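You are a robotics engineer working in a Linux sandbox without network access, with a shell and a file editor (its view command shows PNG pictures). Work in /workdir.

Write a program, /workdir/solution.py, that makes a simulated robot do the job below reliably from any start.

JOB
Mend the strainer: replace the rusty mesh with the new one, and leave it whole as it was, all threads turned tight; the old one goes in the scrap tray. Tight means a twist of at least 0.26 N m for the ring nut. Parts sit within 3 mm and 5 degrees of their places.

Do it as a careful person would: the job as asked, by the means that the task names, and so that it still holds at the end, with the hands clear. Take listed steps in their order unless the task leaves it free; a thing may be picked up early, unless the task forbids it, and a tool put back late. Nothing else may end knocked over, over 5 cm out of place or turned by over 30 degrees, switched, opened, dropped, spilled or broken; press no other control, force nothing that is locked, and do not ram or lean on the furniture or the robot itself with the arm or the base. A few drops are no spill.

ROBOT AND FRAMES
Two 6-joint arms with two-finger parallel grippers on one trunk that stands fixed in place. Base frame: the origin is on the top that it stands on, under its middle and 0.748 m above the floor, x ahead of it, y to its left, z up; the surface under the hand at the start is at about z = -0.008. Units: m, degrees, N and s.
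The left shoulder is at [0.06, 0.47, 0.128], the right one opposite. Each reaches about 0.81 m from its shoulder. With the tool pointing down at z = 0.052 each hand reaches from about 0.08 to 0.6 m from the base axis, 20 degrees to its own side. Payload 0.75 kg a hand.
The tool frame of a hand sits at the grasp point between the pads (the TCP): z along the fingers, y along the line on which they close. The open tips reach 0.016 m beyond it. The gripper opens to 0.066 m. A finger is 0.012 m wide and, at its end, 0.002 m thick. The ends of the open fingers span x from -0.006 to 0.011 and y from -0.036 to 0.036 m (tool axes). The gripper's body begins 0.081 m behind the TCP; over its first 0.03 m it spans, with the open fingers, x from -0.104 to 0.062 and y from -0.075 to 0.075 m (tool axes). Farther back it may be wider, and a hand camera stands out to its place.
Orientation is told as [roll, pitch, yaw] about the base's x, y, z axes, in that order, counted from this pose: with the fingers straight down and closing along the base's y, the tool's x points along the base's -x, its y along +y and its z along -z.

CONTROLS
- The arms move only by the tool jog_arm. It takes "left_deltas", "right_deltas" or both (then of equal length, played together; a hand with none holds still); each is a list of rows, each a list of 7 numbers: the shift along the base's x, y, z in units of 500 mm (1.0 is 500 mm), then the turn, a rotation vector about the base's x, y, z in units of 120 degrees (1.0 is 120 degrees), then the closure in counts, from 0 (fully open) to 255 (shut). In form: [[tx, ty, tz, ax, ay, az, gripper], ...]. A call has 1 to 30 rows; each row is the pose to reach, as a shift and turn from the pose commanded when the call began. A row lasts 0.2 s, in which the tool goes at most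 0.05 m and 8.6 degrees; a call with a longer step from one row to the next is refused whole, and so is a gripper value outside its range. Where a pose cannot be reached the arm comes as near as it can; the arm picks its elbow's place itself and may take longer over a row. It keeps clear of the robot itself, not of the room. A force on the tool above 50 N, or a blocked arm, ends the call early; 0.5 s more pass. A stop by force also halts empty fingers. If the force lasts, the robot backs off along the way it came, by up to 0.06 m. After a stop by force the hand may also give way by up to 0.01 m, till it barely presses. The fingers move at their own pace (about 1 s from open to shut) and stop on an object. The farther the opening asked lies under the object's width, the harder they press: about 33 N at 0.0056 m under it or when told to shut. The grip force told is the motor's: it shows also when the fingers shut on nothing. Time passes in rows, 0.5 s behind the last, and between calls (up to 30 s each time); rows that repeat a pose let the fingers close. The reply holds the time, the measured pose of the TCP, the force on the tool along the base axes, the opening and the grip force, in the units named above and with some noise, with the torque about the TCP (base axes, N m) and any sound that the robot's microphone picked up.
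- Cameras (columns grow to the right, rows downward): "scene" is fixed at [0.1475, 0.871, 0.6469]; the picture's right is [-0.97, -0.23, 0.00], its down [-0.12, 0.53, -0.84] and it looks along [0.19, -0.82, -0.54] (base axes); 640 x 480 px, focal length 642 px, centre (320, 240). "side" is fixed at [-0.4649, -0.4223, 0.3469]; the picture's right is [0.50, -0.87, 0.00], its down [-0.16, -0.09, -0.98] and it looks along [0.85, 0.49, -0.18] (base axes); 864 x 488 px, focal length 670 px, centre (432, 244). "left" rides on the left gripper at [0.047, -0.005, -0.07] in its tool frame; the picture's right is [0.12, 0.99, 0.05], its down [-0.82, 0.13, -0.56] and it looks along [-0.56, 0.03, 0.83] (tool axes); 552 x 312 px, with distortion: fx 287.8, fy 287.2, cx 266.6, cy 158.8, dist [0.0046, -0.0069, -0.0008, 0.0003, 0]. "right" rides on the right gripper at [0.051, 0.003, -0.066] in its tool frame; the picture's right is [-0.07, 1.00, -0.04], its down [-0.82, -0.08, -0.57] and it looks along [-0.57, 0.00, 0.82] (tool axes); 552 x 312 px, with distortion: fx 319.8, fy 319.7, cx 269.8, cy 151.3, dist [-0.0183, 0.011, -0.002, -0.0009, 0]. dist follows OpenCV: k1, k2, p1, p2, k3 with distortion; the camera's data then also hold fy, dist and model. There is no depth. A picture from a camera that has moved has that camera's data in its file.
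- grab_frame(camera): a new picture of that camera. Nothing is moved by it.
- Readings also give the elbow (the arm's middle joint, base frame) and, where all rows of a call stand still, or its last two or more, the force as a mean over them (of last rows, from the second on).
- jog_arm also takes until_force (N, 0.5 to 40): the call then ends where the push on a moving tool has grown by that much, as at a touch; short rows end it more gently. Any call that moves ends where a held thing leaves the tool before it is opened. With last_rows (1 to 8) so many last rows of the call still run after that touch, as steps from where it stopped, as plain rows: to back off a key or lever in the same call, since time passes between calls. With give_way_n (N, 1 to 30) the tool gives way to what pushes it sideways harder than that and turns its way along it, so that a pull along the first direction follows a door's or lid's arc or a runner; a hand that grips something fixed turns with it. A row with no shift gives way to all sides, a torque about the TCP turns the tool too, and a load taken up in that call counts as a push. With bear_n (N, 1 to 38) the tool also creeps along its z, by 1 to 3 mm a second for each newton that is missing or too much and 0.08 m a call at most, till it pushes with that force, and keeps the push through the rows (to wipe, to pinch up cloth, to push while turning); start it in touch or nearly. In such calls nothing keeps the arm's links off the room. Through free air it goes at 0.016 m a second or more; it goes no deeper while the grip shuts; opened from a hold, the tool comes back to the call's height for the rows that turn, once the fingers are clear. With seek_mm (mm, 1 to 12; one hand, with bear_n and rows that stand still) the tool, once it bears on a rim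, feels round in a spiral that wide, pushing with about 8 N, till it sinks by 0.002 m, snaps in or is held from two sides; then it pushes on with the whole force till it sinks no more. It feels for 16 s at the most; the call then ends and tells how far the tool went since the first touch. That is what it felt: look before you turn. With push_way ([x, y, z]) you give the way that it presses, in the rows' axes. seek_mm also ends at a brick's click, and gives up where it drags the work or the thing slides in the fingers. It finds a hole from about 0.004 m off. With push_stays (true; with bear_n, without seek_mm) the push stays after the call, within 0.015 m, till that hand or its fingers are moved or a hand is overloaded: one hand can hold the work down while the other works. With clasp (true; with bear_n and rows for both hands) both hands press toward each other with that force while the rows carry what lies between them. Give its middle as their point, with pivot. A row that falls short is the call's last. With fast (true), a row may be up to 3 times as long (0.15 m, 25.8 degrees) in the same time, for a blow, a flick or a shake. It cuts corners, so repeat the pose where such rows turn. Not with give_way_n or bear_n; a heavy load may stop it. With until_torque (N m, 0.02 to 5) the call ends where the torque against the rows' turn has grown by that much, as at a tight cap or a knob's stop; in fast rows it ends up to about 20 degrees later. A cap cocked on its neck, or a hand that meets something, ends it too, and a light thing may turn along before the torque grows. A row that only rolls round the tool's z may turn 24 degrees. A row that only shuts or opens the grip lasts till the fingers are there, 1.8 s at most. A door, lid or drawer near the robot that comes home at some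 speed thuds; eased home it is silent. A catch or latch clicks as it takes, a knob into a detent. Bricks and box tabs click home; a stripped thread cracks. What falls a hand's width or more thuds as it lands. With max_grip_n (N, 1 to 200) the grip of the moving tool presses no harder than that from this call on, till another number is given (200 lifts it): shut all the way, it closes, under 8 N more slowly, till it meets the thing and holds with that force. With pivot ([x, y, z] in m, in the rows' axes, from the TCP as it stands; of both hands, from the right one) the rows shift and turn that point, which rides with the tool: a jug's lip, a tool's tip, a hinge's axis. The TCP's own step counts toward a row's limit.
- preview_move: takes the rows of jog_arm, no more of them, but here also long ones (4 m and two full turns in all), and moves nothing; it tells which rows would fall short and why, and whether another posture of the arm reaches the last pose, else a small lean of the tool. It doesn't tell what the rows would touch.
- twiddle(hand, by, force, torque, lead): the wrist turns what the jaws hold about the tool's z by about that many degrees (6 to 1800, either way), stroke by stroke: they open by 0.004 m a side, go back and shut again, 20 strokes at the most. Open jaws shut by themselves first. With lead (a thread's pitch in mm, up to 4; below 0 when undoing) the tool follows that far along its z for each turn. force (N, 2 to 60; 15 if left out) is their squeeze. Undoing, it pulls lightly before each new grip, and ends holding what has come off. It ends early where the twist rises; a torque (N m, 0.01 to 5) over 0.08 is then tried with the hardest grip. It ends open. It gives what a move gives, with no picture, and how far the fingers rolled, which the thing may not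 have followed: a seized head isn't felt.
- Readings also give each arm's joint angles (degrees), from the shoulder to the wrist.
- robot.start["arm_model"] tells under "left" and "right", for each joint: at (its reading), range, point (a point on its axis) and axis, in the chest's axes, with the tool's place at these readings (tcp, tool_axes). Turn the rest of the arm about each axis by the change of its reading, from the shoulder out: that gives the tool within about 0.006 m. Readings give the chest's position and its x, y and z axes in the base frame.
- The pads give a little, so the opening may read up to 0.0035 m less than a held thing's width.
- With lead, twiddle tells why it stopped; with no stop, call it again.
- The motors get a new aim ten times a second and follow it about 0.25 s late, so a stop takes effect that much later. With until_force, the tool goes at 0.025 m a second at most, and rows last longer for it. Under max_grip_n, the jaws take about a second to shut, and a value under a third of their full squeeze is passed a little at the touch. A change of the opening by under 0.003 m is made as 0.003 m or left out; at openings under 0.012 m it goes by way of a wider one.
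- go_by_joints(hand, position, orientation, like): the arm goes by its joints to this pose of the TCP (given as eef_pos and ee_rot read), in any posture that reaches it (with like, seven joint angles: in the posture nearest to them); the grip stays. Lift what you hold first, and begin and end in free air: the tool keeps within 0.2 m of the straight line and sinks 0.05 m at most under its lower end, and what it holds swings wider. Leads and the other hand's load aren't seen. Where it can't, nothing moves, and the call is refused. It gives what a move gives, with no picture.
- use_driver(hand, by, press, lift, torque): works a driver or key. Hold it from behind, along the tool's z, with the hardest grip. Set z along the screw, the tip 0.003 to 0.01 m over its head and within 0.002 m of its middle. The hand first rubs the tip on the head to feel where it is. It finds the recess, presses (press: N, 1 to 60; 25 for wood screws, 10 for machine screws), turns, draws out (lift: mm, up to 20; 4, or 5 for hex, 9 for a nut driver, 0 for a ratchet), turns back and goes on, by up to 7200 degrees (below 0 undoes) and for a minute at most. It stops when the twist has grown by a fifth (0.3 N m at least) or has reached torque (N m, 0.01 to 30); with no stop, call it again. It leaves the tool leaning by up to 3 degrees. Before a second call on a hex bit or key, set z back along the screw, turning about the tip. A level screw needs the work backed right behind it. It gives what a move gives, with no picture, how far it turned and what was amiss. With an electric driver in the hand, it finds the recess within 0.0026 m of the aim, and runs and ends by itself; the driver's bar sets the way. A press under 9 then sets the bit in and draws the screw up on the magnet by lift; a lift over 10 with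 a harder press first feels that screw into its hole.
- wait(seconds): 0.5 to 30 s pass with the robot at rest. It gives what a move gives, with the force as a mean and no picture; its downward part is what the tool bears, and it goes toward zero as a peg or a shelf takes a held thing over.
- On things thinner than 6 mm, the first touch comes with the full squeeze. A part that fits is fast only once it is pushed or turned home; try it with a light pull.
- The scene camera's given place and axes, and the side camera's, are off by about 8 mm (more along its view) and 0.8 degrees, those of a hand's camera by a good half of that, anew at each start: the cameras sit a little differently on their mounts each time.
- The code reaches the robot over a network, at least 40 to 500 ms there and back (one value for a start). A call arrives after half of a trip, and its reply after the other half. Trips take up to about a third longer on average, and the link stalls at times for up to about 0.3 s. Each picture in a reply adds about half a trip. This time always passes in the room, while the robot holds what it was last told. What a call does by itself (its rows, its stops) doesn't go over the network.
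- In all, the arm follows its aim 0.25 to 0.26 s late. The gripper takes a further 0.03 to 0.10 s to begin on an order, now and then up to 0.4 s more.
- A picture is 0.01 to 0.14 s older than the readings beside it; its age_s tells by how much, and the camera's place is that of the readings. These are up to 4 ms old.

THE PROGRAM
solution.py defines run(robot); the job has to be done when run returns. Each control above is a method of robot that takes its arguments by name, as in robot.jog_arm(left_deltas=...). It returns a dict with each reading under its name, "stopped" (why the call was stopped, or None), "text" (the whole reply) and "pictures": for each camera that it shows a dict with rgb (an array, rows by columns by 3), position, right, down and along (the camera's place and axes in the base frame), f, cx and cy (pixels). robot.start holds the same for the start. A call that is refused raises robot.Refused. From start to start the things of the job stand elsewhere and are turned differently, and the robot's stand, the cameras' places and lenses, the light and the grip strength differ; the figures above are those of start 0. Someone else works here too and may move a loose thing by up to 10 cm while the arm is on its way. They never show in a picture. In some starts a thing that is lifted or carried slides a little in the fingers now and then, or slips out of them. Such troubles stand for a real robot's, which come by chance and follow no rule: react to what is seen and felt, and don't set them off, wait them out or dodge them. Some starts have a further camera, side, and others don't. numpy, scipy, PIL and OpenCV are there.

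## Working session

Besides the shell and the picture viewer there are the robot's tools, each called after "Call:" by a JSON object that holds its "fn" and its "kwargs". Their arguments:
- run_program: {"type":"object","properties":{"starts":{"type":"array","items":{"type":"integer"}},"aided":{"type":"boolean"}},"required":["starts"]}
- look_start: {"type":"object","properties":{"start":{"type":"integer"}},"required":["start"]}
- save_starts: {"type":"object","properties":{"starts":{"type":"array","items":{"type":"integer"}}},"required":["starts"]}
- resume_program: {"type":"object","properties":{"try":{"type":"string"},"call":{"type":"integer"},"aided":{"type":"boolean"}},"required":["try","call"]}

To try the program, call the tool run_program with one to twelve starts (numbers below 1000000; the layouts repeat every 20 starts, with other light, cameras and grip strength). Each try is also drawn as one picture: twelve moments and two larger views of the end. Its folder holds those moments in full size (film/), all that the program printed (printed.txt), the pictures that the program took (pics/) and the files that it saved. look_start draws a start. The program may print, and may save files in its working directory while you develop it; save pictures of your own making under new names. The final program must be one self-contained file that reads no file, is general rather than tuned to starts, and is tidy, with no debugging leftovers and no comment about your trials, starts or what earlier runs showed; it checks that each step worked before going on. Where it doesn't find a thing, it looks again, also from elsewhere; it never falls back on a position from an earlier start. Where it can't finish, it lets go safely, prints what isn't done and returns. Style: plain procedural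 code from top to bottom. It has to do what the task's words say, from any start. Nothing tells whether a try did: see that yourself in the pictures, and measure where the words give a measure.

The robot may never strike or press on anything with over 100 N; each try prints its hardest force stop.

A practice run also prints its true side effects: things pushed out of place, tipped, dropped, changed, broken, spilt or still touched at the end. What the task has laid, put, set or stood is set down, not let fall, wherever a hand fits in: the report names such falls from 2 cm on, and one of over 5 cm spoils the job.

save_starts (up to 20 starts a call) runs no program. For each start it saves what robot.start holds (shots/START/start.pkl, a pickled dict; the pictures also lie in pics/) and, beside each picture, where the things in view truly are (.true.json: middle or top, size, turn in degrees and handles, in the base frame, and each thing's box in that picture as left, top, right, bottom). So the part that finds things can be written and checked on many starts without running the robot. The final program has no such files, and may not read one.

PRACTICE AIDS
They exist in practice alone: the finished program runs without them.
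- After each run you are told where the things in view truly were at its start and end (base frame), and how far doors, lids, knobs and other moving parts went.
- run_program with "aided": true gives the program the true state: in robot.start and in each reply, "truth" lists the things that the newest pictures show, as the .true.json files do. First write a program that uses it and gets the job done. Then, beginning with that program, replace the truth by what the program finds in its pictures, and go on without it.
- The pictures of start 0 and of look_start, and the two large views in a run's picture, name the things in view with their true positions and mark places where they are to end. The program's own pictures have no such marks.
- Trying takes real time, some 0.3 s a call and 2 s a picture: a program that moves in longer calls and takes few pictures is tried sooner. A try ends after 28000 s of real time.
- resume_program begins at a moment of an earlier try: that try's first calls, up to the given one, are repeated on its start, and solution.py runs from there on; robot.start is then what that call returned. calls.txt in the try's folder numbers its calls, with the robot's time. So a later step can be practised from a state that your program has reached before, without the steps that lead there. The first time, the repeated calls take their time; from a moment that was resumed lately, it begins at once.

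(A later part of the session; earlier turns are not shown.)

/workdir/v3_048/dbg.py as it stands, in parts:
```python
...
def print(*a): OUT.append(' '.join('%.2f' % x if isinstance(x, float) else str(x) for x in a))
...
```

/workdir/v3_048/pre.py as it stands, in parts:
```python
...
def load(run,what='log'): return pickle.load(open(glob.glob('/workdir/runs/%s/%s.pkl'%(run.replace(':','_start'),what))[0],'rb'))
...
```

```bash
cd /workdir && cat v3/b_vision.py; cat v3/dbg.py xp/inject.py; ls runs | tail -15
```

```text
# ---------------------------------------------------------------- cameras

def camera_axes(picture):
    return Rotation.from_matrix(np.array([picture["right"], picture["down"], picture["along"]]).T).as_matrix()


def project(picture, points):
    """Pixels of points given in the camera's axes."""
    depth = np.maximum(points[..., 2], 1e-3)
    x, y = points[..., 0] / depth, points[..., 1] / depth
    k1, k2, p1, p2, k3 = picture.get("dist", np.zeros(5))
    r2 = np.minimum(x * x + y * y, 2.5)
    scale = 1 + k1 * r2 + k2 * r2 ** 2 + k3 * r2 ** 3
    x, y = (x * scale + 2 * p1 * x * y + p2 * (r2 + 2 * x * x), y * scale + p1 * (r2 + 2 * y * y) + 2 * p2 * x * y)
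    return np.stack([picture["f"] * x + picture["cx"] - 0.5, picture.get("fy", picture["f"]) * y + picture["cy"] - 0.5], -1)


def profiles(image, pixels, normals, reach):
    """Slope of the image along a short line through each pixel."""
    offsets = np.arange(-reach - 1, reach + 1.01, 0.5)
    spots = (pixels[:, None] + offsets[None, :, None] * normals[:, None]).astype(np.float32)
    values = cv2.remap(image, spots[..., 0], spots[..., 1], cv2.INTER_LINEAR, borderMode=cv2.BORDER_REPLICATE)
    return offsets[2:-2], (values[:, 4:] - values[:, :-4]) / 2


def peaks(offsets, slopes):
    index, rows = np.clip(slopes.argmax(1), 1, len(offsets) - 2), np.arange(len(slopes))
    a, b, c = slopes[rows, index - 1], slopes[rows, index], slopes[rows, index + 1]
    fine = np.clip(0.5 * (a - c) / np.minimum(a - 2 * b + c, -1e-6), -1, 1)
    return offsets[index] + 0.5 * fine, np.where((b >= a) & (b >= c), b, 0)


# Three edges of a finger in the tool's axes, and the part of each that the camera sees.
FINGER_EDGES = np.array([[[-17.96, 4.61, -30], [-0.83, -0.12, 17]],
                         [[-2, 0.01, 15.14], [8, 0.15, 15.44]],
                         [[7.93, 0.94, 17], [17.42, 21.69, -30]]])
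FINGER_SPANS = [np.linspace(0, 0.93, 20), np.linspace(0.25, 0.75, 6), np.linspace(0.05, 0.8, 20)]
FINGER_OUTLINE = np.array([[-27, 7, -55], [-2, -0.3, 16.5], [8.6, -0.3, 16.5], [8.6, 1.5, 16.5],
                           [21, 29, -46], [21, 90, -46], [-27, 90, -55]])


def calibrate(hand, picture):
    """Find how the hand's camera truly sits from the fingers in its picture."""
    p, R = read_pose(hand)
    spot, axes = R.T @ (np.array(picture["position"]) * 1000 - p), R.T @ camera_axes(picture)
    S.told_mount[hand] = spot, axes
    points, tangents = [], []
    for side in (-1, 1):
        for edge, span in zip(FINGER_EDGES, FINGER_SPANS):
            a, b = (edge + [0, opening(hand) / 2, 0]) * [1, side, 1]
            points.append(a + span[:, None] * (b - a))
            tangents.append(np.tile(side * (b - a) / norm(b - a), (len(span), 1)))
    points, tangents = np.vstack(points), np.vstack(tangents)
    image = np.log(cv2.GaussianBlur(picture["rgb"].astype(np.float32).mean(2), (0, 0), 0.7) + 40)

    def seen(x, where):
        return project(picture, (where - spot - x[:3]) @ (turn(x[3:]) @ axes))

    x, spread = np.zeros(6), np.array([4, 4, 4, 0.3, 0.3, 0.3])
    for reach in (30, 25, 18, 12, 8, 4, 3, 2, 2):
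        pixels = seen(x, points)
        along = seen(x, points + 0.1 * tangents) - pixels
        normals = along[:, ::-1] * [1, -1] / np.linalg.norm(along, axis=1)[:, None]
        offset, strength = peaks(*profiles(image, pixels, normals, reach))
        good = (strength > 0.08) & (pixels > 4).all(1) & (pixels < np.array(image.shape[::-1]) - 5).all(1)
        found = pixels + offset[:, None] * normals
        x = least_squares(lambda y: np.r_[((seen(y, points) - found) * normals).sum(1)[good] / max(0.5, reach / 5), y / spread],
                          x, loss="soft_l1").x
    S.mount[hand] = spot + x[:3], turn(x[3:]) @ axes


def tints_of(picture):
    """Red over green, green over blue and lightness, as logarithms."""
    red, green, blue = np.moveaxis(np.log(cv2.GaussianBlur(picture["rgb"].astype(np.float32), (0, 0), 1.5) + 8), 2, 0)
    return np.array([red - green, green - blue, np.minimum(np.minimum(red, green), blue)])


def white_of(picture):
    """The tint of the lightest grey in a picture that is not overexposed, which is the white table."""
    tints = tints_of(picture)
    tints = tints[:, (cv2.dilate(picture["rgb"].max(2), np.ones((5, 5))) < 250) & (np.abs(tints[:2]).max(0) < 0.18)]
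    return np.median(tints[:, tints[2] >= np.percentile(tints[2], 97)], axis=1)[:, None, None]


COLOURS = {
    "red": lambda warm, yellow, light: (warm > 0.2) & (yellow < 0.4 * warm + 0.04),
    "rust": lambda warm, yellow, light: (warm > 0.03) & (warm + yellow > 0.15),
    "blue": lambda warm, yellow, light: yellow < -0.1,
    "white": lambda warm, yellow, light: (np.hypot(warm, yellow) < 0.13) & (light > -1.1),
    "dark": lambda warm, yellow, light: light < -0.55,
    "yellow": lambda warm, yellow, light: (yellow > 0.11) & (np.abs(warm - 0.04) < 0.12 + 0.1 * yellow),
    "board": lambda warm, yellow, light: np.hypot(warm + 0.22, yellow - 0.1) < 0.155,
}


def coloured(view, colour):
    return view.colours[colour] & ~view.hidden


def edge_maps(image):
    """How much of an edge each pixel is, for eight directions of the edge's normal."""
    gx, gy = [cv2.Sobel(image, cv2.CV_32F, *order, scale=1 / 8) for order in ((1, 0), (0, 1))]
    slopes = np.array([np.linalg.norm(gx * np.cos(a) + gy * np.sin(a), axis=2) for a in np.arange(8) * np.pi / 8], np.float32)
    merit = slopes / (slopes + 8)
    return np.array([cv2.GaussianBlur(layer, (0, 0), 1.0) for layer in merit - np.roll(merit, 4, axis=0)])


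def lookup(image, pixels, along=None):
    """Values at these pixels, 0 outside the picture; edge maps also need the way that each edge runs."""
    height, width = image.shape[-2:]
    u, v = np.round(pixels[..., 0]).astype(int), np.round(pixels[..., 1]).astype(int)
    index = np.clip(v, 0, height - 1), np.clip(u, 0, width - 1)
    if along is not None:
        index = np.round(np.arctan2(along[:, 0], -along[:, 1]) * 8 / np.pi).astype(int) % 8, *index
    return image[index] * ((u >= 0) & (u < width) & (v >= 0) & (v < height))


def make_view(hand, picture, width):
    """A hand camera's picture with the camera's place and axes, and where the fingers hide the scene."""
    told_spot, told_axes = S.told_mount[hand]
    spot, axes = S.mount[hand]
    R = camera_axes(picture) @ told_axes.T
    p = np.array(picture["position"]) * 1000 - R @ told_spot
    tool = as_true(hand, p, R)
    fingers = np.zeros(picture["rgb"].shape[:2], np.uint8)
    plain = {key: value for key, value in picture.items() if key != "dist"}
    for side in (-1, 1):
        corners = (FINGER_OUTLINE + [0, width / 2, 0]) * [1, side, 1]
        cv2.fillPoly(fingers, [np.round(project(plain, (corners - spot) @ axes)).astype(np.int32)], 1)
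    hidden = cv2.dilate(fingers, np.ones((7, 7)), borderType=cv2.BORDER_CONSTANT, borderValue=1) > 0
    image = np.log(cv2.GaussianBlur(picture["rgb"].astype(np.float32), (0, 0), 0.8) + 50) * 150
    tints = tints_of(picture) - S.white[hand]
    return types.SimpleNamespace(
        hand=hand, picture=picture, tcp=p, tool=tool, eye=p + tool @ spot, axes=tool @ axes, hidden=hidden,
        image=image, edges=edge_maps(image), colours={name: test(*tints) for name, test in COLOURS.items()})


def look(hand):
    return make_view(hand, S.robot.grab_frame(camera=hand)["pictures"][hand], opening(hand))


def pixels_of(view, points):
    return project(view.picture, (np.asarray(points, float) - view.eye) @ view.axes)


def rays_of(view, pixels):
    picture = view.picture
    matrix = np.array([[picture["f"], 0, picture["cx"]], [0, picture.get("fy", picture["f"]), picture["cy"]], [0, 0, 1.0]])
    flat = cv2.undistortPoints(np.asarray(pixels, float).reshape(-1, 1, 2) + 0.5, matrix,
                               np.array(picture.get("dist", np.zeros(5)), float)).reshape(-1, 2)
    return np.c_[flat, np.ones(len(flat))] @ view.axes.T


def spots_at(view, pixels, height):
    """Where the rays through these pixels meet a level plane."""
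    rays = rays_of(view, pixels)
    return view.eye + rays * ((height - view.eye[2]) / np.minimum(rays[:, 2], -1e-3))[:, None]


# ---------------------------------------------------------------- edge models

def rim(radius, z, count=48):
    angles = np.arange(count) * 2 * np.pi / count
    return (np.c_[radius * np.cos(angles), radius * np.sin(angles), np.full(count, z)],
            np.c_[-np.sin(angles), np.cos(angles), np.zeros(count)])


def segment(a, b, count):
    a, b = np.array(a, float), np.array(b, float)
    return np.linspace(a, b, count + 2)[1:-1], np.tile((b - a) / norm(b - a), (count, 1))


def flanks(radius, z0, z1, eye, count=8):
    """The two outline edges of an upright cylinder."""
    distance = norm(eye[:2])
    if distance < radius * 1.02:
        return []
    angles = np.arctan2(eye[1], eye[0]) + np.array([-1, 1]) * np.arccos(radius / distance)
    return [segment([x, y, z0], [x, y, z1], count) for x, y in zip(radius * np.cos(angles), radius * np.sin(angles))]


def covered(points, eye, solids, margin=0.15):
    """Which points lie behind one of these upright cylinders (radius, bottom, top)."""
    result, way = np.zeros(len(points), bool), eye - points
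    way[:, 2] += 1e-9
    for radius, z0, z1 in solids:
        a, b = (z0 + margin - points[:, 2]) / way[:, 2], (z1 - margin - points[:, 2]) / way[:, 2]
        low, high = np.maximum(np.minimum(a, b), 0), np.minimum(np.maximum(a, b), 1)
        nearest = np.clip(-(points[:, :2] * way[:, :2]).sum(1) / (way[:, :2] ** 2).sum(1), low, high)
        result |= (low < high) & (np.linalg.norm(points[:, :2] + nearest[:, None] * way[:, :2], axis=1) < radius - margin)
    return result


def join(curves):
    return np.vstack([points for points, _ in curves]), np.vstack([tangents for _, tangents in curves])


def head_edges(eye):
    """Foot plate, body and pipe ends of the head; its x runs along the pipes."""
    curves = [rim(26.8, 5.3, 40), *flanks(26.8, 5.3, 40, eye, 4)]
    for side in (-1, 1):
        curves += [segment([-45.5, side * 40, 5.3], [45.5, side * 40, 5.3], 20),
                   segment([side * 54.6, -31, 5.3], [side * 54.6, 31, 5.3], 16)]
    corner, tangents = rim(9.1, 5.3, 16)
    slanted = (np.abs(corner[:, :2]) > 0.1).all(1)
    curves.append((corner[slanted] + np.sign(corner[slanted]) * [45.5, 30.9, 0], tangents[slanted]))
    centre, lay, stand = np.array([0, 0, 24.7]), [1, 2, 0], [2, 0, 1]
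    pipe_eye = (eye - centre)[lay]
    corners = np.radians(60 * np.arange(7))
    corners = np.c_[17 * np.cos(corners), 17 * np.sin(corners), np.zeros(7)]
    pipes = []
    for side in (-1, 1):
        pipes += [*flanks(12.75, side * 28, side * 40.6, pipe_eye, 4), *flanks(10.4, side * 52, side * 66, pipe_eye, 4),
                  rim(10.1, side * 66, 24)]
        for a, b in zip(corners, corners[1:]):
            pipes += [segment(a + side * 40.6 * UP, a + side * 52 * UP, 3),
                      *[segment(a + side * x * UP, b + side * x * UP, 4) for x in (40.6, 52)]]
    points, tangents = join(curves + [(p[:, stand] + centre, t[:, stand]) for p, t in pipes])
    solids = [(12.75, -40.6, 40.6), (10.1, -66, 66), (14.7, 40.6, 52), (14.7, -52, -40.6)]
    keep = ~covered((points - centre)[:, lay], pipe_eye, solids, 0.05) & ~covered(points, eye, [(26.8, 5.3, 45)])
    return points[keep], tangents[keep]


def edges_of(stack, eye):
    """Visible edges of parts stacked on one axis, given as {name: height of its foot}."""
    curves, solids = [], []
    for name, foot in stack.items():
        shape = SHAPES[name]
        if name == "head":
            curves.append(head_edges(eye))
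        curves += [rim(radius, foot + z, count) for radius, z, count in shape["rims"]]
        for radius, z0, z1, count in shape["flanks"]:
            curves += flanks(radius, foot + z0, foot + z1, eye, count)
        solids += [(radius, foot + z0, foot + z1) for radius, z0, z1 in shape["solids"]]
    points, tangents = join(curves)
    keep = ~covered(points, eye, solids)
    keep[0] |= not keep.any()
    return points[keep], tangents[keep]


def outline(view, stack, origin, axes):
    """A placed stack's edge points, their pixels and the way that each edge runs in the picture."""
    points, tangents = edges_of(stack, (view.eye - origin) @ axes)
    points = points @ axes.T + origin
    pixels = pixels_of(view, points)
    along = pixels_of(view, points + 0.05 * tangents @ axes.T) - pixels
    return points, pixels, along / (np.linalg.norm(along, axis=1)[:, None] + 1e-12)


def sides_of(view, pixels, origin, axes):
    """Weights that average an outline's points over each of its four sides."""
    a, b = pixels_of(view, [origin, origin + axes[:, 2]])
    offsets = pixels - (pixels.min(0) + pixels.max(0)) / 2
    angles = np.degrees(np.arctan2(offsets[:, 1], offsets[:, 0])) - bearing(b - a)
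    member = (np.round(angles / 90) % 4)[:, None] == np.arange(4)
    return member / np.maximum(member.sum(0), 1)


def judge(view, stack, origin, axes):
    """A placed stack with scores for how well the picture bears it out, in all and on its weakest side."""
    _, pixels, along = outline(view, stack, origin, axes)
    seen = lookup(~view.hidden, pixels)
    merit = lookup(view.edges, pixels, along) * seen
    return types.SimpleNamespace(origin=origin, axes=axes, seen=seen.mean(), score=merit.sum() / max(seen.sum(), 0.3 * len(seen)),
                                 weakest=(merit @ sides_of(view, pixels, origin, axes)).min())


def best(fits):
    return max(fits, key=lambda fit: fit.score, default=None)


def clearest(fits):
    return max(fits, key=lambda fit: fit.score + fit.weakest + fit.seen / 5, default=None)


def track(view, stack, origin, axes, spread, pivot=0.0):
    """Fit a stack's edges to the picture, from a guess with this spread (shift and turn, in the stack's axes)."""
    spread, centre = np.array(spread, float), pivot * UP

    def pose(x):
        R = axes @ turn(x[3:])
        return origin + axes @ (centre + x[:3]) - R @ centre, R

    def measure(x, reach):
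        p, R = pose(x)
        points, pixels, along = outline(view, stack, p, R)
        keep = lookup(~view.hidden, pixels)
        keep[0] |= not keep.any()
        points, pixels, along = (points[keep] - p) @ R, pixels[keep], along[keep]
        normals = along[:, ::-1] * [1, -1]
        lines = [profiles(view.image, pixels + side * along, normals, reach) for side in (-1.2, 0, 1.2)]
        moved = [pixels_of(view, points @ R.T + p) for p, R in map(pose, x + np.eye(6) / 100)]
        return lines[0][0], np.linalg.norm(sum(slopes for _, slopes in lines) / 3, axis=2), ((moved - pixels) * normals).sum(2).T * 100

    offsets, slopes, J = measure(np.zeros(6), 45)
    merit = slopes / (slopes + 12)
    merit -= cv2.blur(merit, (25, 1))
    random, trials, rows = np.random.default_rng(0), np.zeros((1, 6)), np.arange(len(J))
    for count, blur, scale in ((6000, 5, 1), (3000, 3.6, 0.4), (2000, 2.4, 0.16), (1500, 1.6, 0.064)):
        soft = cv2.GaussianBlur(merit, (0, 1), sigmaX=blur, sigmaY=0.01)
        trials = trials[random.integers(len(trials), size=count)] + random.normal(size=(count, 6)) * spread * scale
        index = np.clip(np.round((trials @ J.T - offsets[0]) * 2).astype(int), 0, len(offsets) - 1)
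        score = soft[rows, index].mean(1) - 0.001 * ((trials / spread) ** 2).sum(1)
        trials = trials[np.argsort(-score)[:count // 100]]
    x = trials[0]
    for reach in (3, 2.5, 2, 1.5):
        offsets, slopes, J = measure(x, reach)
        offset, strength = peaks(offsets, slopes)
        step, scale = np.zeros(6), reach / 4
        for _ in range(4):
            miss = J @ step - offset
            weight = (strength > 4) * strength / (strength + 8) / (scale ** 2 + miss ** 2) / 2
            step -= np.linalg.solve(J.T @ (J * weight[:, None]) + np.diag(spread ** -2), J.T @ (weight * miss) + (x + step) / spread ** 2)
        x = x + step
    return judge(view, stack, *pose(x))


def scan(view, stack, origin, axes, reach, plane=np.eye(3)[:, :2]):
    """Score the places of a stack on a plane round a guess; gives (score, origin, axes) for each tile of it."""
    edges, results = view.edges * ~view.hidden, []
    tile = float(np.clip(norm(origin - view.eye) / 6, 20, 45))
    count = int(np.ceil(reach / tile - 0.5))
    for shift in tile * (np.argwhere(np.ones((2 * count + 1,) * 2)) - count):
        p = origin + plane @ shift
        distance = (p - view.eye) @ view.axes[:, 2]
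        if norm(shift) > reach + tile / 2 or not 40 < distance < 520 or norm((p - view.eye) @ view.axes[:, :2] * [1, 1.5]) > 1.5 * distance:
            continue
        points, pixels, along = outline(view, stack, p, axes)
        side = int(np.clip(tile * view.picture["f"] / distance / 1.5, 4, 40))
        steps = (np.argwhere(np.ones((side, side))) + 0.5) / side - 0.5
        J = np.array([pixels_of(view, points + way * tile / 2) - pixels_of(view, points - way * tile / 2) for way in plane.T])
        sides = lookup(edges, pixels + np.tensordot(steps, J, 1), along) @ sides_of(view, pixels, p, axes)
        score = sides.mean(1) + sides.min(1)
        results.append((float(score.max()), p + tile * plane @ steps[score.argmax()], axes))
    return results


import pickle, copy, sys, zlib, base64, traceback
np.set_printoptions(suppress=True, precision=1, linewidth=200)
LOG, MOVES, STEPS, TRUTH, CALLS = [], [], [], {}, [0]
def _who():
    f, o = sys._getframe(2), []
    while f and f.f_code.co_name not in ('attempt', 'run'):
        if not f.f_code.co_name.startswith(('_', '<')): o.append(f.f_code.co_name)
        f = f.f_back
    return '/'.join(o[::-1])
def _state(): return copy.deepcopy({k: x for k, x in vars(S).items() if k not in ('robot', 'reply')})
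def _reply(): return {k: x for k, x in S.reply.items() if k not in ('pictures', 'truth', 'arm_model')}
def _truth(r):
    for t in r.get('truth') or []: TRUTH[t['name']] = dict(t, t=r.get('t'))
def look(hand):
    r = S.robot.grab_frame(camera=hand); _truth(r)
    v = make_view(hand, r['pictures'][hand], opening(hand))
    pic = dict(v.picture); pic['rgb'] = cv2.imencode('.jpg', pic['rgb'], [cv2.IMWRITE_JPEG_QUALITY, 97, cv2.IMWRITE_JPEG_SAMPLING_FACTOR, cv2.IMWRITE_JPEG_SAMPLING_FACTOR_444])[1]
    LOG.append(dict(hand=hand, picture=pic, width=opening(hand), truth=r.get('truth'), reply=_reply(), tag=_who(), state=_state(), fits=[], move=len(MOVES)))
    v.log = LOG[-1]
    return v
_track = track
def track(view, stack, origin, axes, spread, pivot=0.0):
    f = _track(view, stack, origin, axes, spread, pivot)
    if hasattr(view, 'log'): view.log['fits'].append(dict(by=_who().split('/')[-1], stack=dict(stack), guess=origin, origin=f.origin, axes=f.axes, score=f.score, seen=f.seen, eye=view.eye, cam=view.axes))
    return f
_play = play
def play(hand, poses):
    q0, l0, a0 = read_joints(hand), lead(hand), S.aim[hand][0]
    try: _play(hand, poses)
    finally:
        MOVES.append(dict(hand=hand, q0=q0, l0=l0, q1=read_joints(hand), l1=lead(hand), n=len(poses), t=S.reply['t'], F=S.reply[hand + '_contact_force'], T=S.reply[hand + '_ft_torque'], tw=twist(hand), by=_who(), w=opening(hand), heard=S.reply.get('heard'), stopped=S.reply['stopped'], p=place(hand), R=tool_axes(hand), head=S.head.get(hand), aim=S.aim[hand][0], foot=held_pose(hand)[0] if S.held[hand] else None))
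        if S.reply['stopped'] or S.reply.get('heard'): print('   !!', S.reply['t'], hand, _who(), S.reply['stopped'], S.reply.get('heard'))
_attempt = attempt
def attempt(step, *arguments):
    STEPS.append(dict(state=_state(), reply=_reply(), look=len(LOG), move=len(MOVES), name=step.__name__, args=arguments))
    if RESUME and len(STEPS) <= RESUME[0]: return
    if len(STEPS) > STOP: raise SystemError('stop')
    print('#%d' % (len(STEPS) - 1), step.__name__, *arguments[:2], 't', S.reply['t'], 'L', len(LOG), 'M', len(MOVES))
    return _attempt(step, *arguments)
_begin = begin
def begin(robot):
    if RESUME: vars(S).update(pickle.loads(zlib.decompress(base64.b64decode(RESUME[1])))); S.robot = robot
    else: _begin(robot)
_run = run
_print = print
OUT = []
def print(*a): OUT.append(' '.join('%.2f' % x if isinstance(x, float) else str(x) for x in a))
def run(robot):
    try: _run(robot)
    except Exception: OUT.append('END ' + (traceback.format_exc()[-500:] if sys.exc_info()[0] is not SystemError else ""))
    finally:
        for n, x in (('log', LOG), ('moves', MOVES), ('steps', STEPS)): pickle.dump(x, open(n + '.pkl', 'wb'))
        open('out.txt', 'w').write('\n'.join(OUT) + '\n')
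        _print('\n'.join(o[:300] for o in OUT if o.startswith(('Trouble', 'END', 'Not done'))), 'steps', len(STEPS), 't', S.reply['t'], 'L', len(LOG), 'M', len(MOVES))

PLAN = {}
_begin2 = begin
def begin(robot):
    global RNG
    _begin2(robot)
    seed = int(abs(np.array(robot.start['left_joint angles'] + robot.start['right_joint angles']) @ np.arange(14) * 100)) % 100003
    RNG = np.random.default_rng(seed)
    PLAN.update(heads=set(RNG.choice(9, 3, replace=False).tolist()), n=0, take={'new mesh': RNG.random() < 0.6, 'bowl': RNG.random() < 0.6}, tray=RNG.random() < 0.4,
                drop={RNG.choice(['new mesh', 'new mesh', 'old mesh', 'none'])})
    print('Trouble plan', PLAN)
def _shift(p, hand, but):
    for _ in range(200):
        d = about_z(RNG.uniform(0, 360))[:, 0] * RNG.uniform(15, 100)
        if (p + d)[0] > 110 and (p + d)[0] < S.head[hand][0] + 110 and all(norm((p + d - q)[:2]) > r + 50 for q, r, _ in obstacles(hand, but)): return d
    return np.zeros(3)
_come_over = come_over
def come_over(hand, height, R):
    if PLAN['n'] in PLAN['heads']:
        d = _shift(S.head[hand], hand, ['head']); print('Trouble INJ head', d, _who())
        for h in HANDS: S.head[h] = S.head[h] + d
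    PLAN['n'] += 1
    _come_over(hand, height, R)
_find_standing = find_standing
def find_standing(hand, name):
    fit = _find_standing(hand, name)
    if 'survey' not in _who() and PLAN['take'].pop(name, False):
        d = _shift(fit.origin, hand, [name]); print('Trouble INJ', name, d)
        fit.origin = fit.origin + d; S.loose[name] = S.last_seen[name] = S.loose[name] + d
    return fit
_put_down = put_down
def put_down(hand, spot):
    if S.held[hand].name == 'old mesh' and PLAN.pop('tray', False):
        d = _shift(S.tray, hand, ['tray']); print('Trouble INJ tray', d)
        spot = S.tray = S.tray + d
    _put_down(hand, spot)
_travel = travel
def travel(hand, p, R):
    h = S.held[hand]
    if h and h.name in PLAN['drop'] and ('seat' in _who() or 'scrap/put_down' in _who()):
        PLAN['drop'].clear()
        if h.name == 'old mesh': _travel(hand, p + _shift(S.tray, hand, ['tray']) + 30 * UP, R)
        print('Trouble INJ drop', h.name, place(hand)); grip(hand, 40); grip(hand, 0)
        raise Trouble('injected loss')
    _travel(hand, p, R)
048_start236
048_start238
048_start289
049_start226
049_start230
049_start234
049_start238
049_start301
049_start303
049_start305
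049_start307
049_start311
049_start312
049_start313
049_start317
```

```bash
cd /workdir && cut -c1-220 runs/049_start234/out.txt | grep -v "^grip\|^tight\|pinch" | head -90; cat see.py tr.py | head -80
```

```text
Trouble plan {'heads': {8, 3, 7}, 'n': 0, 'take': {'new mesh': True, 'bowl': True}, 'tray': False, 'drop': {np.str_('old mesh')}}
#0 survey t 0.00 L 0 M 0
skew left 0.25 [64.9 35.  -0.9] [-1.5 -0.4  0.3]
skew right -0.37 [ 66.3 -34.7  -0.9] [-0.5 -0.3  0.5]
confirm [ 190.3 -116.1   27.4] 0.29 0.13 True (array([ 189.1, -116.7,   28.4]), np.float64(0.3377745286473688), np.float64(0.16363435758925648), np.True_)
#1 open_up t 32.20 L 9 M 12
palm [ 1.1  0.4 76. ]
lift bowl 8.60 -4.00 0.32 [ 0.3 -0.2 -0.1] 0.24 [-0.5 -1.1  2.3]
#2 draw_plug t 269.50 L 36 M 166
lift plug 10.90 -2.20 0.22867346 [ 0.3 -0.3 -1. ] 0.16158803 [1.3 4.8 8.8]
hangs 0.2907093 0.23
#3 free_old_mesh t 307.20 L 43 M 189
apart -50 0.33 [-13.3   3.2  46.5]
apart -25 0.34 [-0.7  1.9 24.7]
apart -8 0.34 [-0.5  0.8  7.8]
apart 4 0.34 [-0.2  0.9 -4.5]
apart 13 0.35 [ -0.2   1.  -13.1]
#4 scrap t 347.90 L 52 M 203
Trouble INJ drop old mesh [ 369.1 -113.7  108.4]
Trouble: injected loss.
confirm [ 339.7 -114.2   -4.9] 0.26 0.23 False (array([ 337.1, -117.5,    9.6]), np.float64(0.3456857822559498), np.float64(0.3279113258634294), np.False_)
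confirm [ 333.5 -119.5   13.7] 0.29 0.25 False (array([ 337. , -117.4,   10. ]), np.float64(0.34618268189606843), np.float64(0.3292033937485779), np.False_)
   !! 450.20 right scrap/take/find_standing/find_standing/take_lying/settle/glide stopped in row 7 (right hand): the force on the tool passed its limit at 53 N (the readings are from after the stop); the commanded pose i
Trouble: the right arm was stopped: stopped in row 7 (right hand): the force on the tool passed its limit at 53 N (the readings are from after the stop); the commanded pose is now the measured one.
confirm [329.2 -67.9   9.6] 0.24 0.16 False (array([345. , -66.4,  -3.2]), np.float64(0.25005047409622755), np.float64(0.20904406022814598), np.False_)
confirm [328.1 -70.   10.8] 0.24 0.16 False (array([344.5, -65.7,  -2.8]), np.float64(0.2681599899574562), np.float64(0.2133002964957782), np.False_)
Trouble: the old mesh is not where it was.
confirm [331.8 -65.9   8.6] 0.19 0.15 False (array([335.4, -64.7,   8.3]), np.float64(0.2535095391450105), np.float64(0.17329510402824005), np.False_)
confirm [330.3 -64.2   7.5] 0.19 0.09 False (array([336.4, -64.9,   7.5]), np.float64(0.23450970872540342), np.float64(0.1661998933987386), np.False_)
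Trouble: the old mesh is not where it was.
confirm [332.1 -61.6   5.3] 0.19 0.05 False None
confirm [332.4 -65.9   8.1] 0.21 0.16 False (array([335.8, -64.9,   7.5]), np.float64(0.24322460315845632), np.float64(0.16096935772906934), np.False_)
confirm [331.9 -61.2   5.8] 0.20 0.05 False None
confirm [332.6 -66.    8.3] 0.21 0.17 False (array([335.6, -64.8,   8. ]), np.float64(0.26092709435356987), np.float64(0.17545285979424838), np.False_)
Trouble: the old mesh is not where it was.
confirm [329.7 -65.6  10.2] 0.23 0.14 False (array([336.7, -64.3,   7.3]), np.float64(0.2461011144849989), np.float64(0.1629899899586479), np.False_)
confirm [331.8 -63.2   5.4] 0.18 0.06 False None
confirm [332.8 -65.6   8.1] 0.20 0.15 False (array([335.7, -64.7,   7.9]), np.float64(0.24757219243932654), np.float64(0.15911639328879204), np.False_)
Trouble: the old mesh is not where it was.
Not done: put the old mesh in the tray.
#5 fit_part right new mesh t 632.50 L 96 M 329
Trouble INJ new mesh [-29.9  37.7   0. ]
Trouble: the new mesh is not where it was.
Trouble INJ head [-50.8  50.3   0. ] fit_part/seat
Trouble: the strainer is not where it was.
gate new mesh [-0.3  0.1 49.2] 52
seat new mesh [-0.2  0.3 48.6]
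gauge new mesh 0.40 True 1.86 0.75
#6 fit_part left plug t 723.80 L 114 M 375
gate plug [-0.3  0.6 97.1] 100.50
seat plug [ 1.9 -3.9 90.3]
gauge plug 0.35 True -0.22 1.43
#7 press_plug t 799.90 L 126 M 433
gauge plug 0.34 True -0.10 1.41
#8 fit_bowl t 842.70 L 132 M 469
Trouble: the bowl is nowhere to be seen.
Trouble: the bowl is nowhere to be seen.
Trouble: the bowl is nowhere to be seen.
Trouble: the bowl is nowhere to be seen.
Trouble: the bowl is nowhere to be seen.
Trouble: the bowl is nowhere to be seen.
Not done: fit the bowl.
Not done: tighten the ring nut.
#9 clear_hands t 1122.80 L 222 M 576
"""see.py RUN:START i,j,a-b [scale] [cols] [raw]"""
exec(open('/workdir/v3/pre.py').read())
L=load(sys.argv[1]); idx=[]
for x in sys.argv[2].split(','):
    if '-' in x[1:]: a,b=x.split('-'); idx+=range(int(a),min(int(b)+1,len(L)))
    else: idx.append(int(x)%len(L))
s=float(sys.argv[3]) if len(sys.argv)>3 else 1; cols=int(sys.argv[4]) if len(sys.argv)>4 else 3
if os.path.exists('/tmp/m.png'): os.remove('/tmp/m.png')
mont([label(shown(L[i],s,len(sys.argv)<6),'%d %s %s'%(i,L[i]['hand'][0],L[i]['tag'][-50:])) for i in idx],min(cols,len(idx)))
"""tr.py RUN:START m0 m1 : moves and looks"""
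exec(open('/workdir/v3/pre.py').read())
L=load(sys.argv[1]); M=load(sys.argv[1],'moves'); a,b=int(sys.argv[2]),int(sys.argv[3]); names=sys.argv[4].split(',') if len(sys.argv)>4 else []
f1=lambda v:','.join('%.1f'%x for x in v); f0=lambda v:','.join('%.0f'%x for x in v)
last=None
for i in range(a,min(b,len(M)+1)):
    for j,l in enumerate(L):
        if l['move']==i:
            best={}
            for f in l['fits']:
                k=tuple(f['stack'])
                if k not in best or f['score']>best[k]['score']: best[k]=f
            print('\n  L%d'%j,*['%s %.2f d%s a%s;'%(k[0],f['score'],f1(f['origin']-f['guess']),f1(f['axes'][:2,2]*57)) for k,f in best.items()],*['T:%s %s z%.0f y%.0f t%d'%(t['name'][-4:],f0(np.array(t['centre'][:2])*1000),t['foot_top_z'][0]*1000,t['yaw'],t['tilt']) for t in l['truth'] or [] if any(n in t['name'] for n in names)],end=''); last=None
    if i==len(M): break
    m=M[i]; h=m['head'] if m['head'] is not None else 0; by='/'.join(m['by'].split('/')[-3:])
    if by==last and ('creep' in by): print(' | %s/%.0f'%(f1((m['p'] if m['foot'] is None else m['foot'])-h),m['F'][2]),m['heard'] or '',end='')
    elif by==last and 'turn_ring' in by: print(' | %.0f %.1f F%.0f T%.2f'%(m['q1'][5],(m['p']-h)[2],m['F'][2],m['tw']),m['heard'] or '',end='')
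    else: print('\n%d'%i,m['hand'][0],by,f1(m['p']-h),'y%.0f'%yaw_of(m['R']),'F',f0(m['F']),'w%.1f'%m['w'],'' if m['foot'] is None else 'foot '+f1(m['foot']-h),m['heard'] or '',m['stopped'] or '',end='')
    last=by
print()
```

```bash
cd /workdir && cut -c1-220 runs/049_start317/out.txt | grep -v "^grip\|^tight\|pinch" | head -120
```

```text
Trouble plan {'heads': {8, 1, 2}, 'n': 0, 'take': {'new mesh': False, 'bowl': False}, 'tray': False, 'drop': {np.str_('old mesh')}}
#0 survey t 0.00 L 0 M 0
skew left 0.49 [71.6 24.2  0. ] [-1.2  0.3  1. ]
skew right -0.20 [ 71.  -21.5  -0.6] [-0.7 -0.1  0.1]
confirm [ 168.  -207.4   28.8] 0.33 0.23 True (array([ 168.9, -207.6,   26.6]), np.float64(0.3616877760842582), np.float64(0.225049601169303), np.True_)
#1 open_up t 47.00 L 11 M 14
palm [ 0.6 -0.1 76.4]
Trouble INJ head [-24.1 -14.7   0. ] open_up/lift_off
Trouble: the strainer is not where it was.
Trouble INJ head [-18.2  34.8   0. ] open_up/unscrew/straddle
Trouble: the strainer is not where it was.
palm [-0.  -1.3 76.4]
lift bowl 9.00 -2.60 0.33 [ 0.4  0.  -0.4] 0.19 [-0.1 -2.4  4. ]
#2 draw_plug t 557.60 L 63 M 335
lift plug 8.50 -2.90 0.30 [ 0.1  0.4 -0.6] 0.20 [-1.2 -1.8  3.5]
hangs 0.39 0.30
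#3 free_old_mesh t 587.30 L 70 M 352
apart -50 0.32 [ 1.2  1.5 25.9]
apart -50 0.31 [-16.3  -2.8  52.4]
apart -25 0.34 [-0.3 -2.5 25.7]
apart -8 0.33 [2.2 4.8 7.4]
apart 4 0.32 [-0.7 -2.3 -4. ]
apart 13 0.34 [  0.3   1.5 -13.2]
#4 scrap t 661.30 L 80 M 395
Trouble INJ drop old mesh [ 295.1 -213.7  107.7]
Trouble: injected loss.
confirm [ 197.7 -336.1    4.3] 0.27 0.23 False (array([ 200.4, -333.4,    0.2]), np.float64(0.4172503034645152), np.float64(0.3607200135045977), np.False_)
confirm [ 197.2 -336.8    4.3] 0.33 0.29 False (array([ 199.7, -334. ,    1. ]), np.float64(0.3908249183937355), np.float64(0.34527988264809795), np.False_)
   !! 729.70 left scrap/take/find_standing/find_standing/set_aside/put_down/put_down/travel/travel/glide stopped in row 8 (left hand): the held thing left the tool; the commanded pose is now the measured one thud
Trouble: the left arm was stopped: stopped in row 8 (left hand): the held thing left the tool; the commanded pose is now the measured one.
confirm [ 196.6 -337.6    6.5] 0.33 0.29 False (array([ 198.3, -336. ,    3.2]), np.float64(0.41744836171468097), np.float64(0.3754238168250269), np.False_)
confirm [ 198.8 -336.     0.7] 0.34 0.31 False (array([ 200.1, -334.1,    0.6]), np.float64(0.40498970173023363), np.float64(0.37411170775320984), np.False_)
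Trouble: the fingers missed the old mesh.
confirm [ 197.3 -336.9    4.3] 0.33 0.29 False (array([ 200.6, -333.2,   -0.2]), np.float64(0.40078887233027705), np.float64(0.3709000902834223), np.False_)
confirm [ 198.9 -336.5    1.7] 0.34 0.29 False (array([ 199.8, -334.2,    1.4]), np.float64(0.38919286374692563), np.float64(0.36015117168426514), np.False_)
Trouble: the fingers missed the old mesh.
confirm [ 198.3 -337.     4.1] 0.31 0.27 False (array([ 197.3, -337.2,    5.3]), np.float64(0.3882186034015406), np.float64(0.34387746880597925), np.False_)
confirm [ 197.7 -337.7    5.9] 0.32 0.28 False (array([ 200.8, -332.3,   -1.5]), np.float64(0.39520955308575495), np.float64(0.3561585758100538), np.False_)
Trouble: row 1 steps farther than a row can; nothing moved.
confirm [ 198.  -338.1    5.9] 0.34 0.31 False (array([ 199.5, -333.6,    1.1]), np.float64(0.40145432507550277), np.float64(0.37069854566029137), np.False_)
confirm [ 196.5 -337.3    6.8] 0.33 0.30 False (array([ 199.8, -334.7,    1.6]), np.float64(0.3967902925279405), np.float64(0.3661667215290355), np.False_)
Trouble: row 1 steps farther than a row can; nothing moved.
Not done: put the old mesh in the tray.
#5 fit_part right new mesh t 1050.10 L 128 M 658
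gate new mesh [-0.3  0.2 49.9] 52
seat new mesh [-0.1  0.2 48.3]
gauge new mesh 0.39 True 1.49 0.68
#6 fit_part left plug t 1105.40 L 140 M 692
SLID plug [-4.9  0.4  3.5]
gate plug [ 0.3  0.  97.4] 100.50
seat plug [-0.3 -1.8 91.8]
gauge plug 0.37 True 0.14 4.71
#7 press_plug t 1185.20 L 153 M 747
Trouble INJ head [75.6 57.3  0. ] press_plug
Trouble: the strainer is not where it was.
gauge plug 0.36 True -0.36 7.57
gauge plug 0.37 True -0.22 7.77
gauge plug 0.36 True 1.14 6.94
Trouble: the plug does not go home.
gauge plug 0.36 True 1.40 6.58
gauge plug 0.39 True 0.43 7.73
gauge plug 0.38 True 0.18 7.48
Trouble: the plug does not go home.
gauge plug 0.38 True -0.27 7.77
gauge plug 0.37 True 0.36 7.44
gauge plug 0.35 True 1.87 2.58
#8 fit_bowl t 1551.60 L 201 M 1013
gate bowl [  0.3  -1.  102.8] 98
gate bowl [ 2.2  0.9 95.5] 98
gate bowl [ 0.1  0.4 51.8] 54
seat bowl [ 1.2 -0.8 49.8]
gauge bowl 0.42 True 0.04 0.69
#9 screw t 1634.40 L 215 M 1071
palm [ 1.  -1.4 76.6]
#10 clear_hands t 1886.20 L 249 M 1252
```

```bash
cd /workdir && python3 see.py 049:234 56-67 0.7 3 && python3 tr.py 049:234 210 240 rust,bowl | cut -c1-260
```

```text
210 r recover/glide 87.3,-69.6,107.4 y38 F 0,-0,1 w65.5   
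211 r travel/travel/glide 87.4,-69.6,130.1 y38 F 0,0,-2 w65.5   
212 r travel/travel/glide 52.2,-210.0,227.8 y38 F 2,3,1 w65.5   
  L53 T:bowl 249,-193 z1 y25 t0 T:mesh 332,-121 z-4 y97 t90
213 r travel/travel/glide 67.9,-93.2,131.6 y49 F -3,-4,-0 w65.5   
214 r travel/travel/glide 67.9,-91.7,124.0 y49 F 0,-0,2 w65.5   
  L54 mesh 0.28 d1.9,9.6,-10.4 a56.3,8.9; T:bowl 249,-193 z1 y25 t0 T:mesh 332,-121 z-4 y97 t90
215 r travel/travel/glide 67.7,-91.0,134.3 y50 F 1,3,-0 w65.5   
216 r travel/travel/glide -54.0,-84.0,134.4 y8 F 2,4,0 w65.5   
  L55 mesh 0.35 d0.0,1.6,0.8 a56.5,7.3; T:bowl 249,-193 z1 y25 t0 T:mesh 332,-121 z-4 y97 t90
217 r find_standing/grip/nudge -54.4,-84.2,134.6 y8 F 2,4,1 w65.5   
218 r travel/travel/glide 35.5,-98.7,131.9 y52 F -2,-2,-1 w65.5   
  L56 mesh 0.29 d2.9,-0.4,5.2 a56.6,6.3; T:bowl 249,-193 z1 y25 t0 T:mesh 332,-121 z-4 y97 t90
219 r travel/travel/glide -53.9,-86.9,134.4 y6 F 2,4,0 w65.5   
  L57 mesh 0.35 d-0.2,1.5,1.3 a56.5,7.3; T:bowl 249,-193 z1 y25 t0 T:mesh 332,-121 z-4 y97 t90
220 r travel/travel/glide -71.8,-287.0,243.7 y43 F 2,1,1 w65.5   
221 l travel/travel/glide -18.6,43.9,208.6 y-66 F -3,7,-3 w13.5 foot -20.1,47.7,179.4  
222 l set_aside/free_spot/roll -18.4,43.5,208.4 y-66 F -2,8,-4 w13.5 foot -19.9,47.3,179.2  
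  L58 plug 0.35 d0.2,-0.2,-0.5 a3.6,-10.1; T:bowl 249,-193 z1 y25 t0 T:mesh 332,-121 z-4 y97 t90
223 l set_aside/free_spot/roll -18.8,43.4,207.9 y-17 F -3,6,-3 w13.5 foot -22.3,44.9,178.2  
  L59 plug 0.32 d-0.5,0.1,0.2 a10.4,-4.2; T:bowl 249,-193 z1 y25 t0 T:mesh 332,-121 z-4 y97 t90
224 l set_aside/free_spot/roll -18.7,43.2,206.7 y33 F -3,7,-4 w13.5 foot -22.4,41.3,177.1  
  L60 plug 0.35 d0.3,0.2,-0.3 a9.5,5.0; T:bowl 249,-193 z1 y25 t0 T:mesh 332,-121 z-4 y97 t90
225 l set_aside/free_spot/roll -18.7,42.6,206.5 y84 F 1,-2,2 w13.5 foot -19.3,39.0,176.6  
  L61 plug 0.35 d0.2,-0.0,-0.3 a1.6,10.3; T:bowl 249,-193 z1 y25 t0 T:mesh 332,-121 z-4 y97 t90
226 l set_aside/free_spot/roll -19.0,43.1,206.2 y1 F -2,5,-3 w13.5 foot -22.9,43.3,176.2  
227 l travel/travel/glide -15.2,141.4,106.3 y-61 F 1,-4,1 w13.5 foot -14.6,139.6,76.1  
228 l travel/travel/glide -14.9,141.0,66.6 y-61 F -0,-0,2 w13.5 foot -14.4,139.3,36.4  
  L62 plug 0.38 d-0.0,0.0,-0.1 a1.1,-0.4; T:bowl 249,-193 z1 y25 t0 T:mesh 332,-121 z-4 y97 t90
229 l put_down/put_down/glide -14.6,141.9,42.8 y-61 F 1,-1,2 w13.5 foot -13.7,140.0,12.7  
230 l put_down/feel/creep -16.5,141.6,39.7 y-61 F 0,-1,2 w13.5 foot -15.7,139.9,9.6   | -15.6,140.1,7.0/1  | -15.9,140.4,5.6/-0  | -13.6,139.4,3.8/0  | -14.8,139.4,1.8/1  | -15.0,139.6,0.6/2  | -15.1,139.6,0.3/9 
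237 l release/ease/nudge -16.0,141.3,30.4 y-61 F 1,-2,7 w13.5 foot -15.1,139.5,0.3  
238 l release/ease/nudge -16.0,141.4,30.4 y-61 F 1,-2,6 w13.5 foot -15.1,139.6,0.3  
239 l release/ease/nudge -16.2,141.8,30.4 y-61 F 2,-2,4 w13.5 foot -15.4,140.0,0.3  
```

View /tmp/m.png

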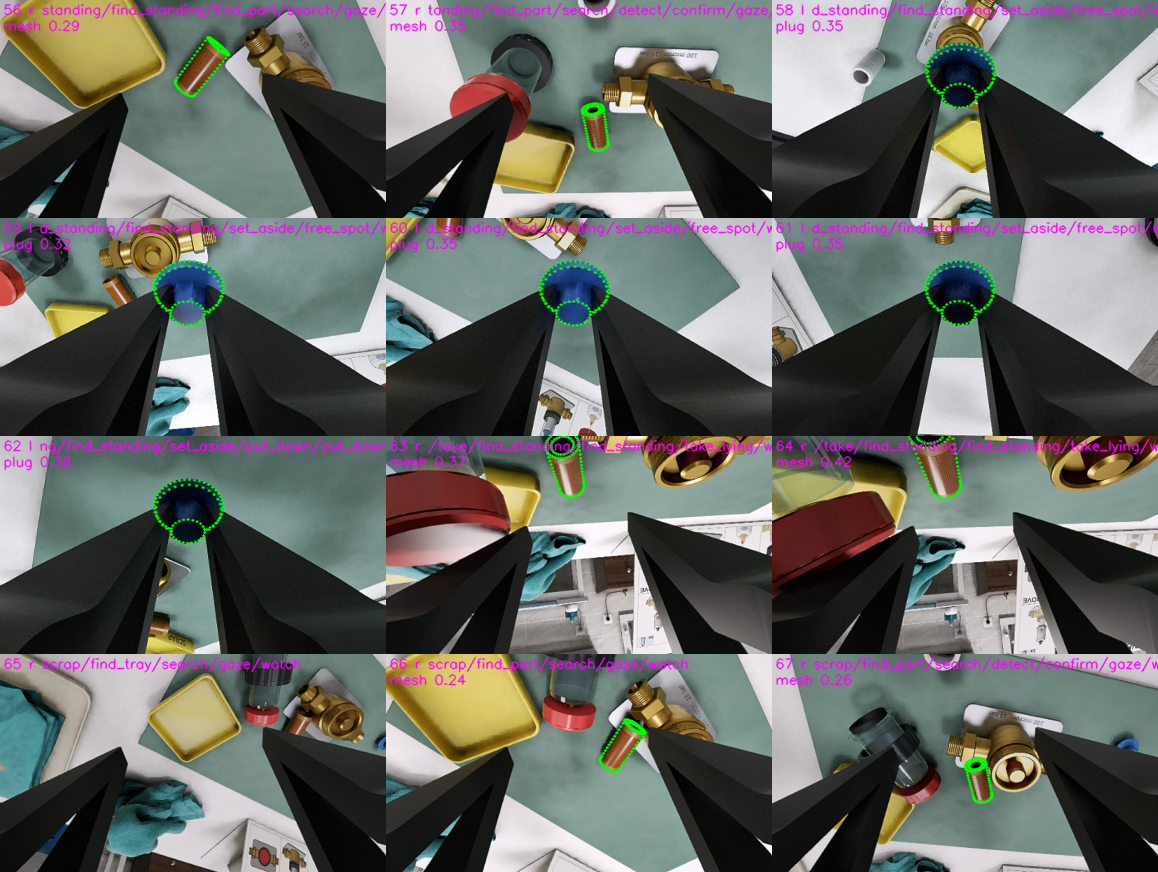

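```bash
cd /workdir && python3 - <<'E'
exec(open('/workdir/v3/pre.py').read())
L=load('049:317'); M=load('049:317','moves')
for i,m in enumerate(M):
    if m['stopped'] or m['heard']: print(i,m['t'],m['by'][-60:],m['p'],m['w'],m['F'],m['heard'],m['stopped'])
last=None
for j,l in enumerate(L):
    for t in l['truth'] or []:
        if 'plug' in t['name']:
            s=(np.round(np.array(t['centre'])*1000).tolist(),round(t['tilt']))
            if s!=last and 70<j<205: print(j,l['move'],l['tag'][-50:],s)
            last=s
E
python3 see.py 049:317 86-91,140-148 0.6 3 raw
```

```text
418 729.7 ind_standing/set_aside/put_down/put_down/travel/travel/glide [319.1  61.6 100.3] 0.0 [1.1, -2.3, 0.5] thud stopped in row 8 (left hand): the held thing left the tool; the commanded pose is now the measured one
78 395 free_old_mesh/hand_over/watch ([235.0, 173.0, 248.0], 0)
79 395 free_old_mesh/hand_over/watch ([236.0, 173.0, 248.0], 0)
80 397 scrap/find_tray/search/gaze/watch ([212.0, 332.0, 228.0], 1)
88 414 d_standing/find_standing/set_aside/free_spot/watch ([215.0, 27.0, 190.0], 1)
89 415 d_standing/find_standing/set_aside/free_spot/watch ([214.0, 24.0, 190.0], 1)
90 416 d_standing/find_standing/set_aside/free_spot/watch ([214.0, 22.0, 190.0], 1)
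91 417 d_standing/find_standing/set_aside/free_spot/watch ([215.0, 21.0, 188.0], 1)
92 424 scrap/find_tray/search/gaze/watch ([354.0, 40.0, 10.0], 180)
139 692 fit_part/watch ([354.0, 41.0, 10.0], 180)
145 711 fit_part/take/watch ([355.0, 40.0, 10.0], 180)
146 712 fit_part/take/watch ([354.0, 40.0, 36.0], 179)
147 714 fit_part/seat/find_head/gaze/watch ([175.0, 121.0, 159.0], 180)
148 715 fit_part/seat/come_over/come_over/watch ([213.0, 23.0, 132.0], 171)
149 716 fit_part/seat/come_over/come_over/hover/watch ([214.0, 25.0, 129.0], 172)
150 720 fit_part/seat/pass_gate/hover/watch ([214.0, 25.0, 115.0], 174)
151 721 fit_part/seat/pass_gate/hover/watch ([214.0, 24.0, 116.0], 174)
152 747 fit_part/watch ([213.0, 25.0, 100.0], 180)
166 807 press_plug/hover/watch ([214.0, 25.0, 100.0], 180)
172 841 press_plug/hover/watch ([215.0, 24.0, 100.0], 180)
181 893 press_plug/hover/watch ([216.0, 23.0, 100.0], 180)
186 928 press_plug/hover/watch ([216.0, 22.0, 100.0], 180)
195 985 press_plug/hover/watch ([216.0, 21.0, 100.0], 180)
```

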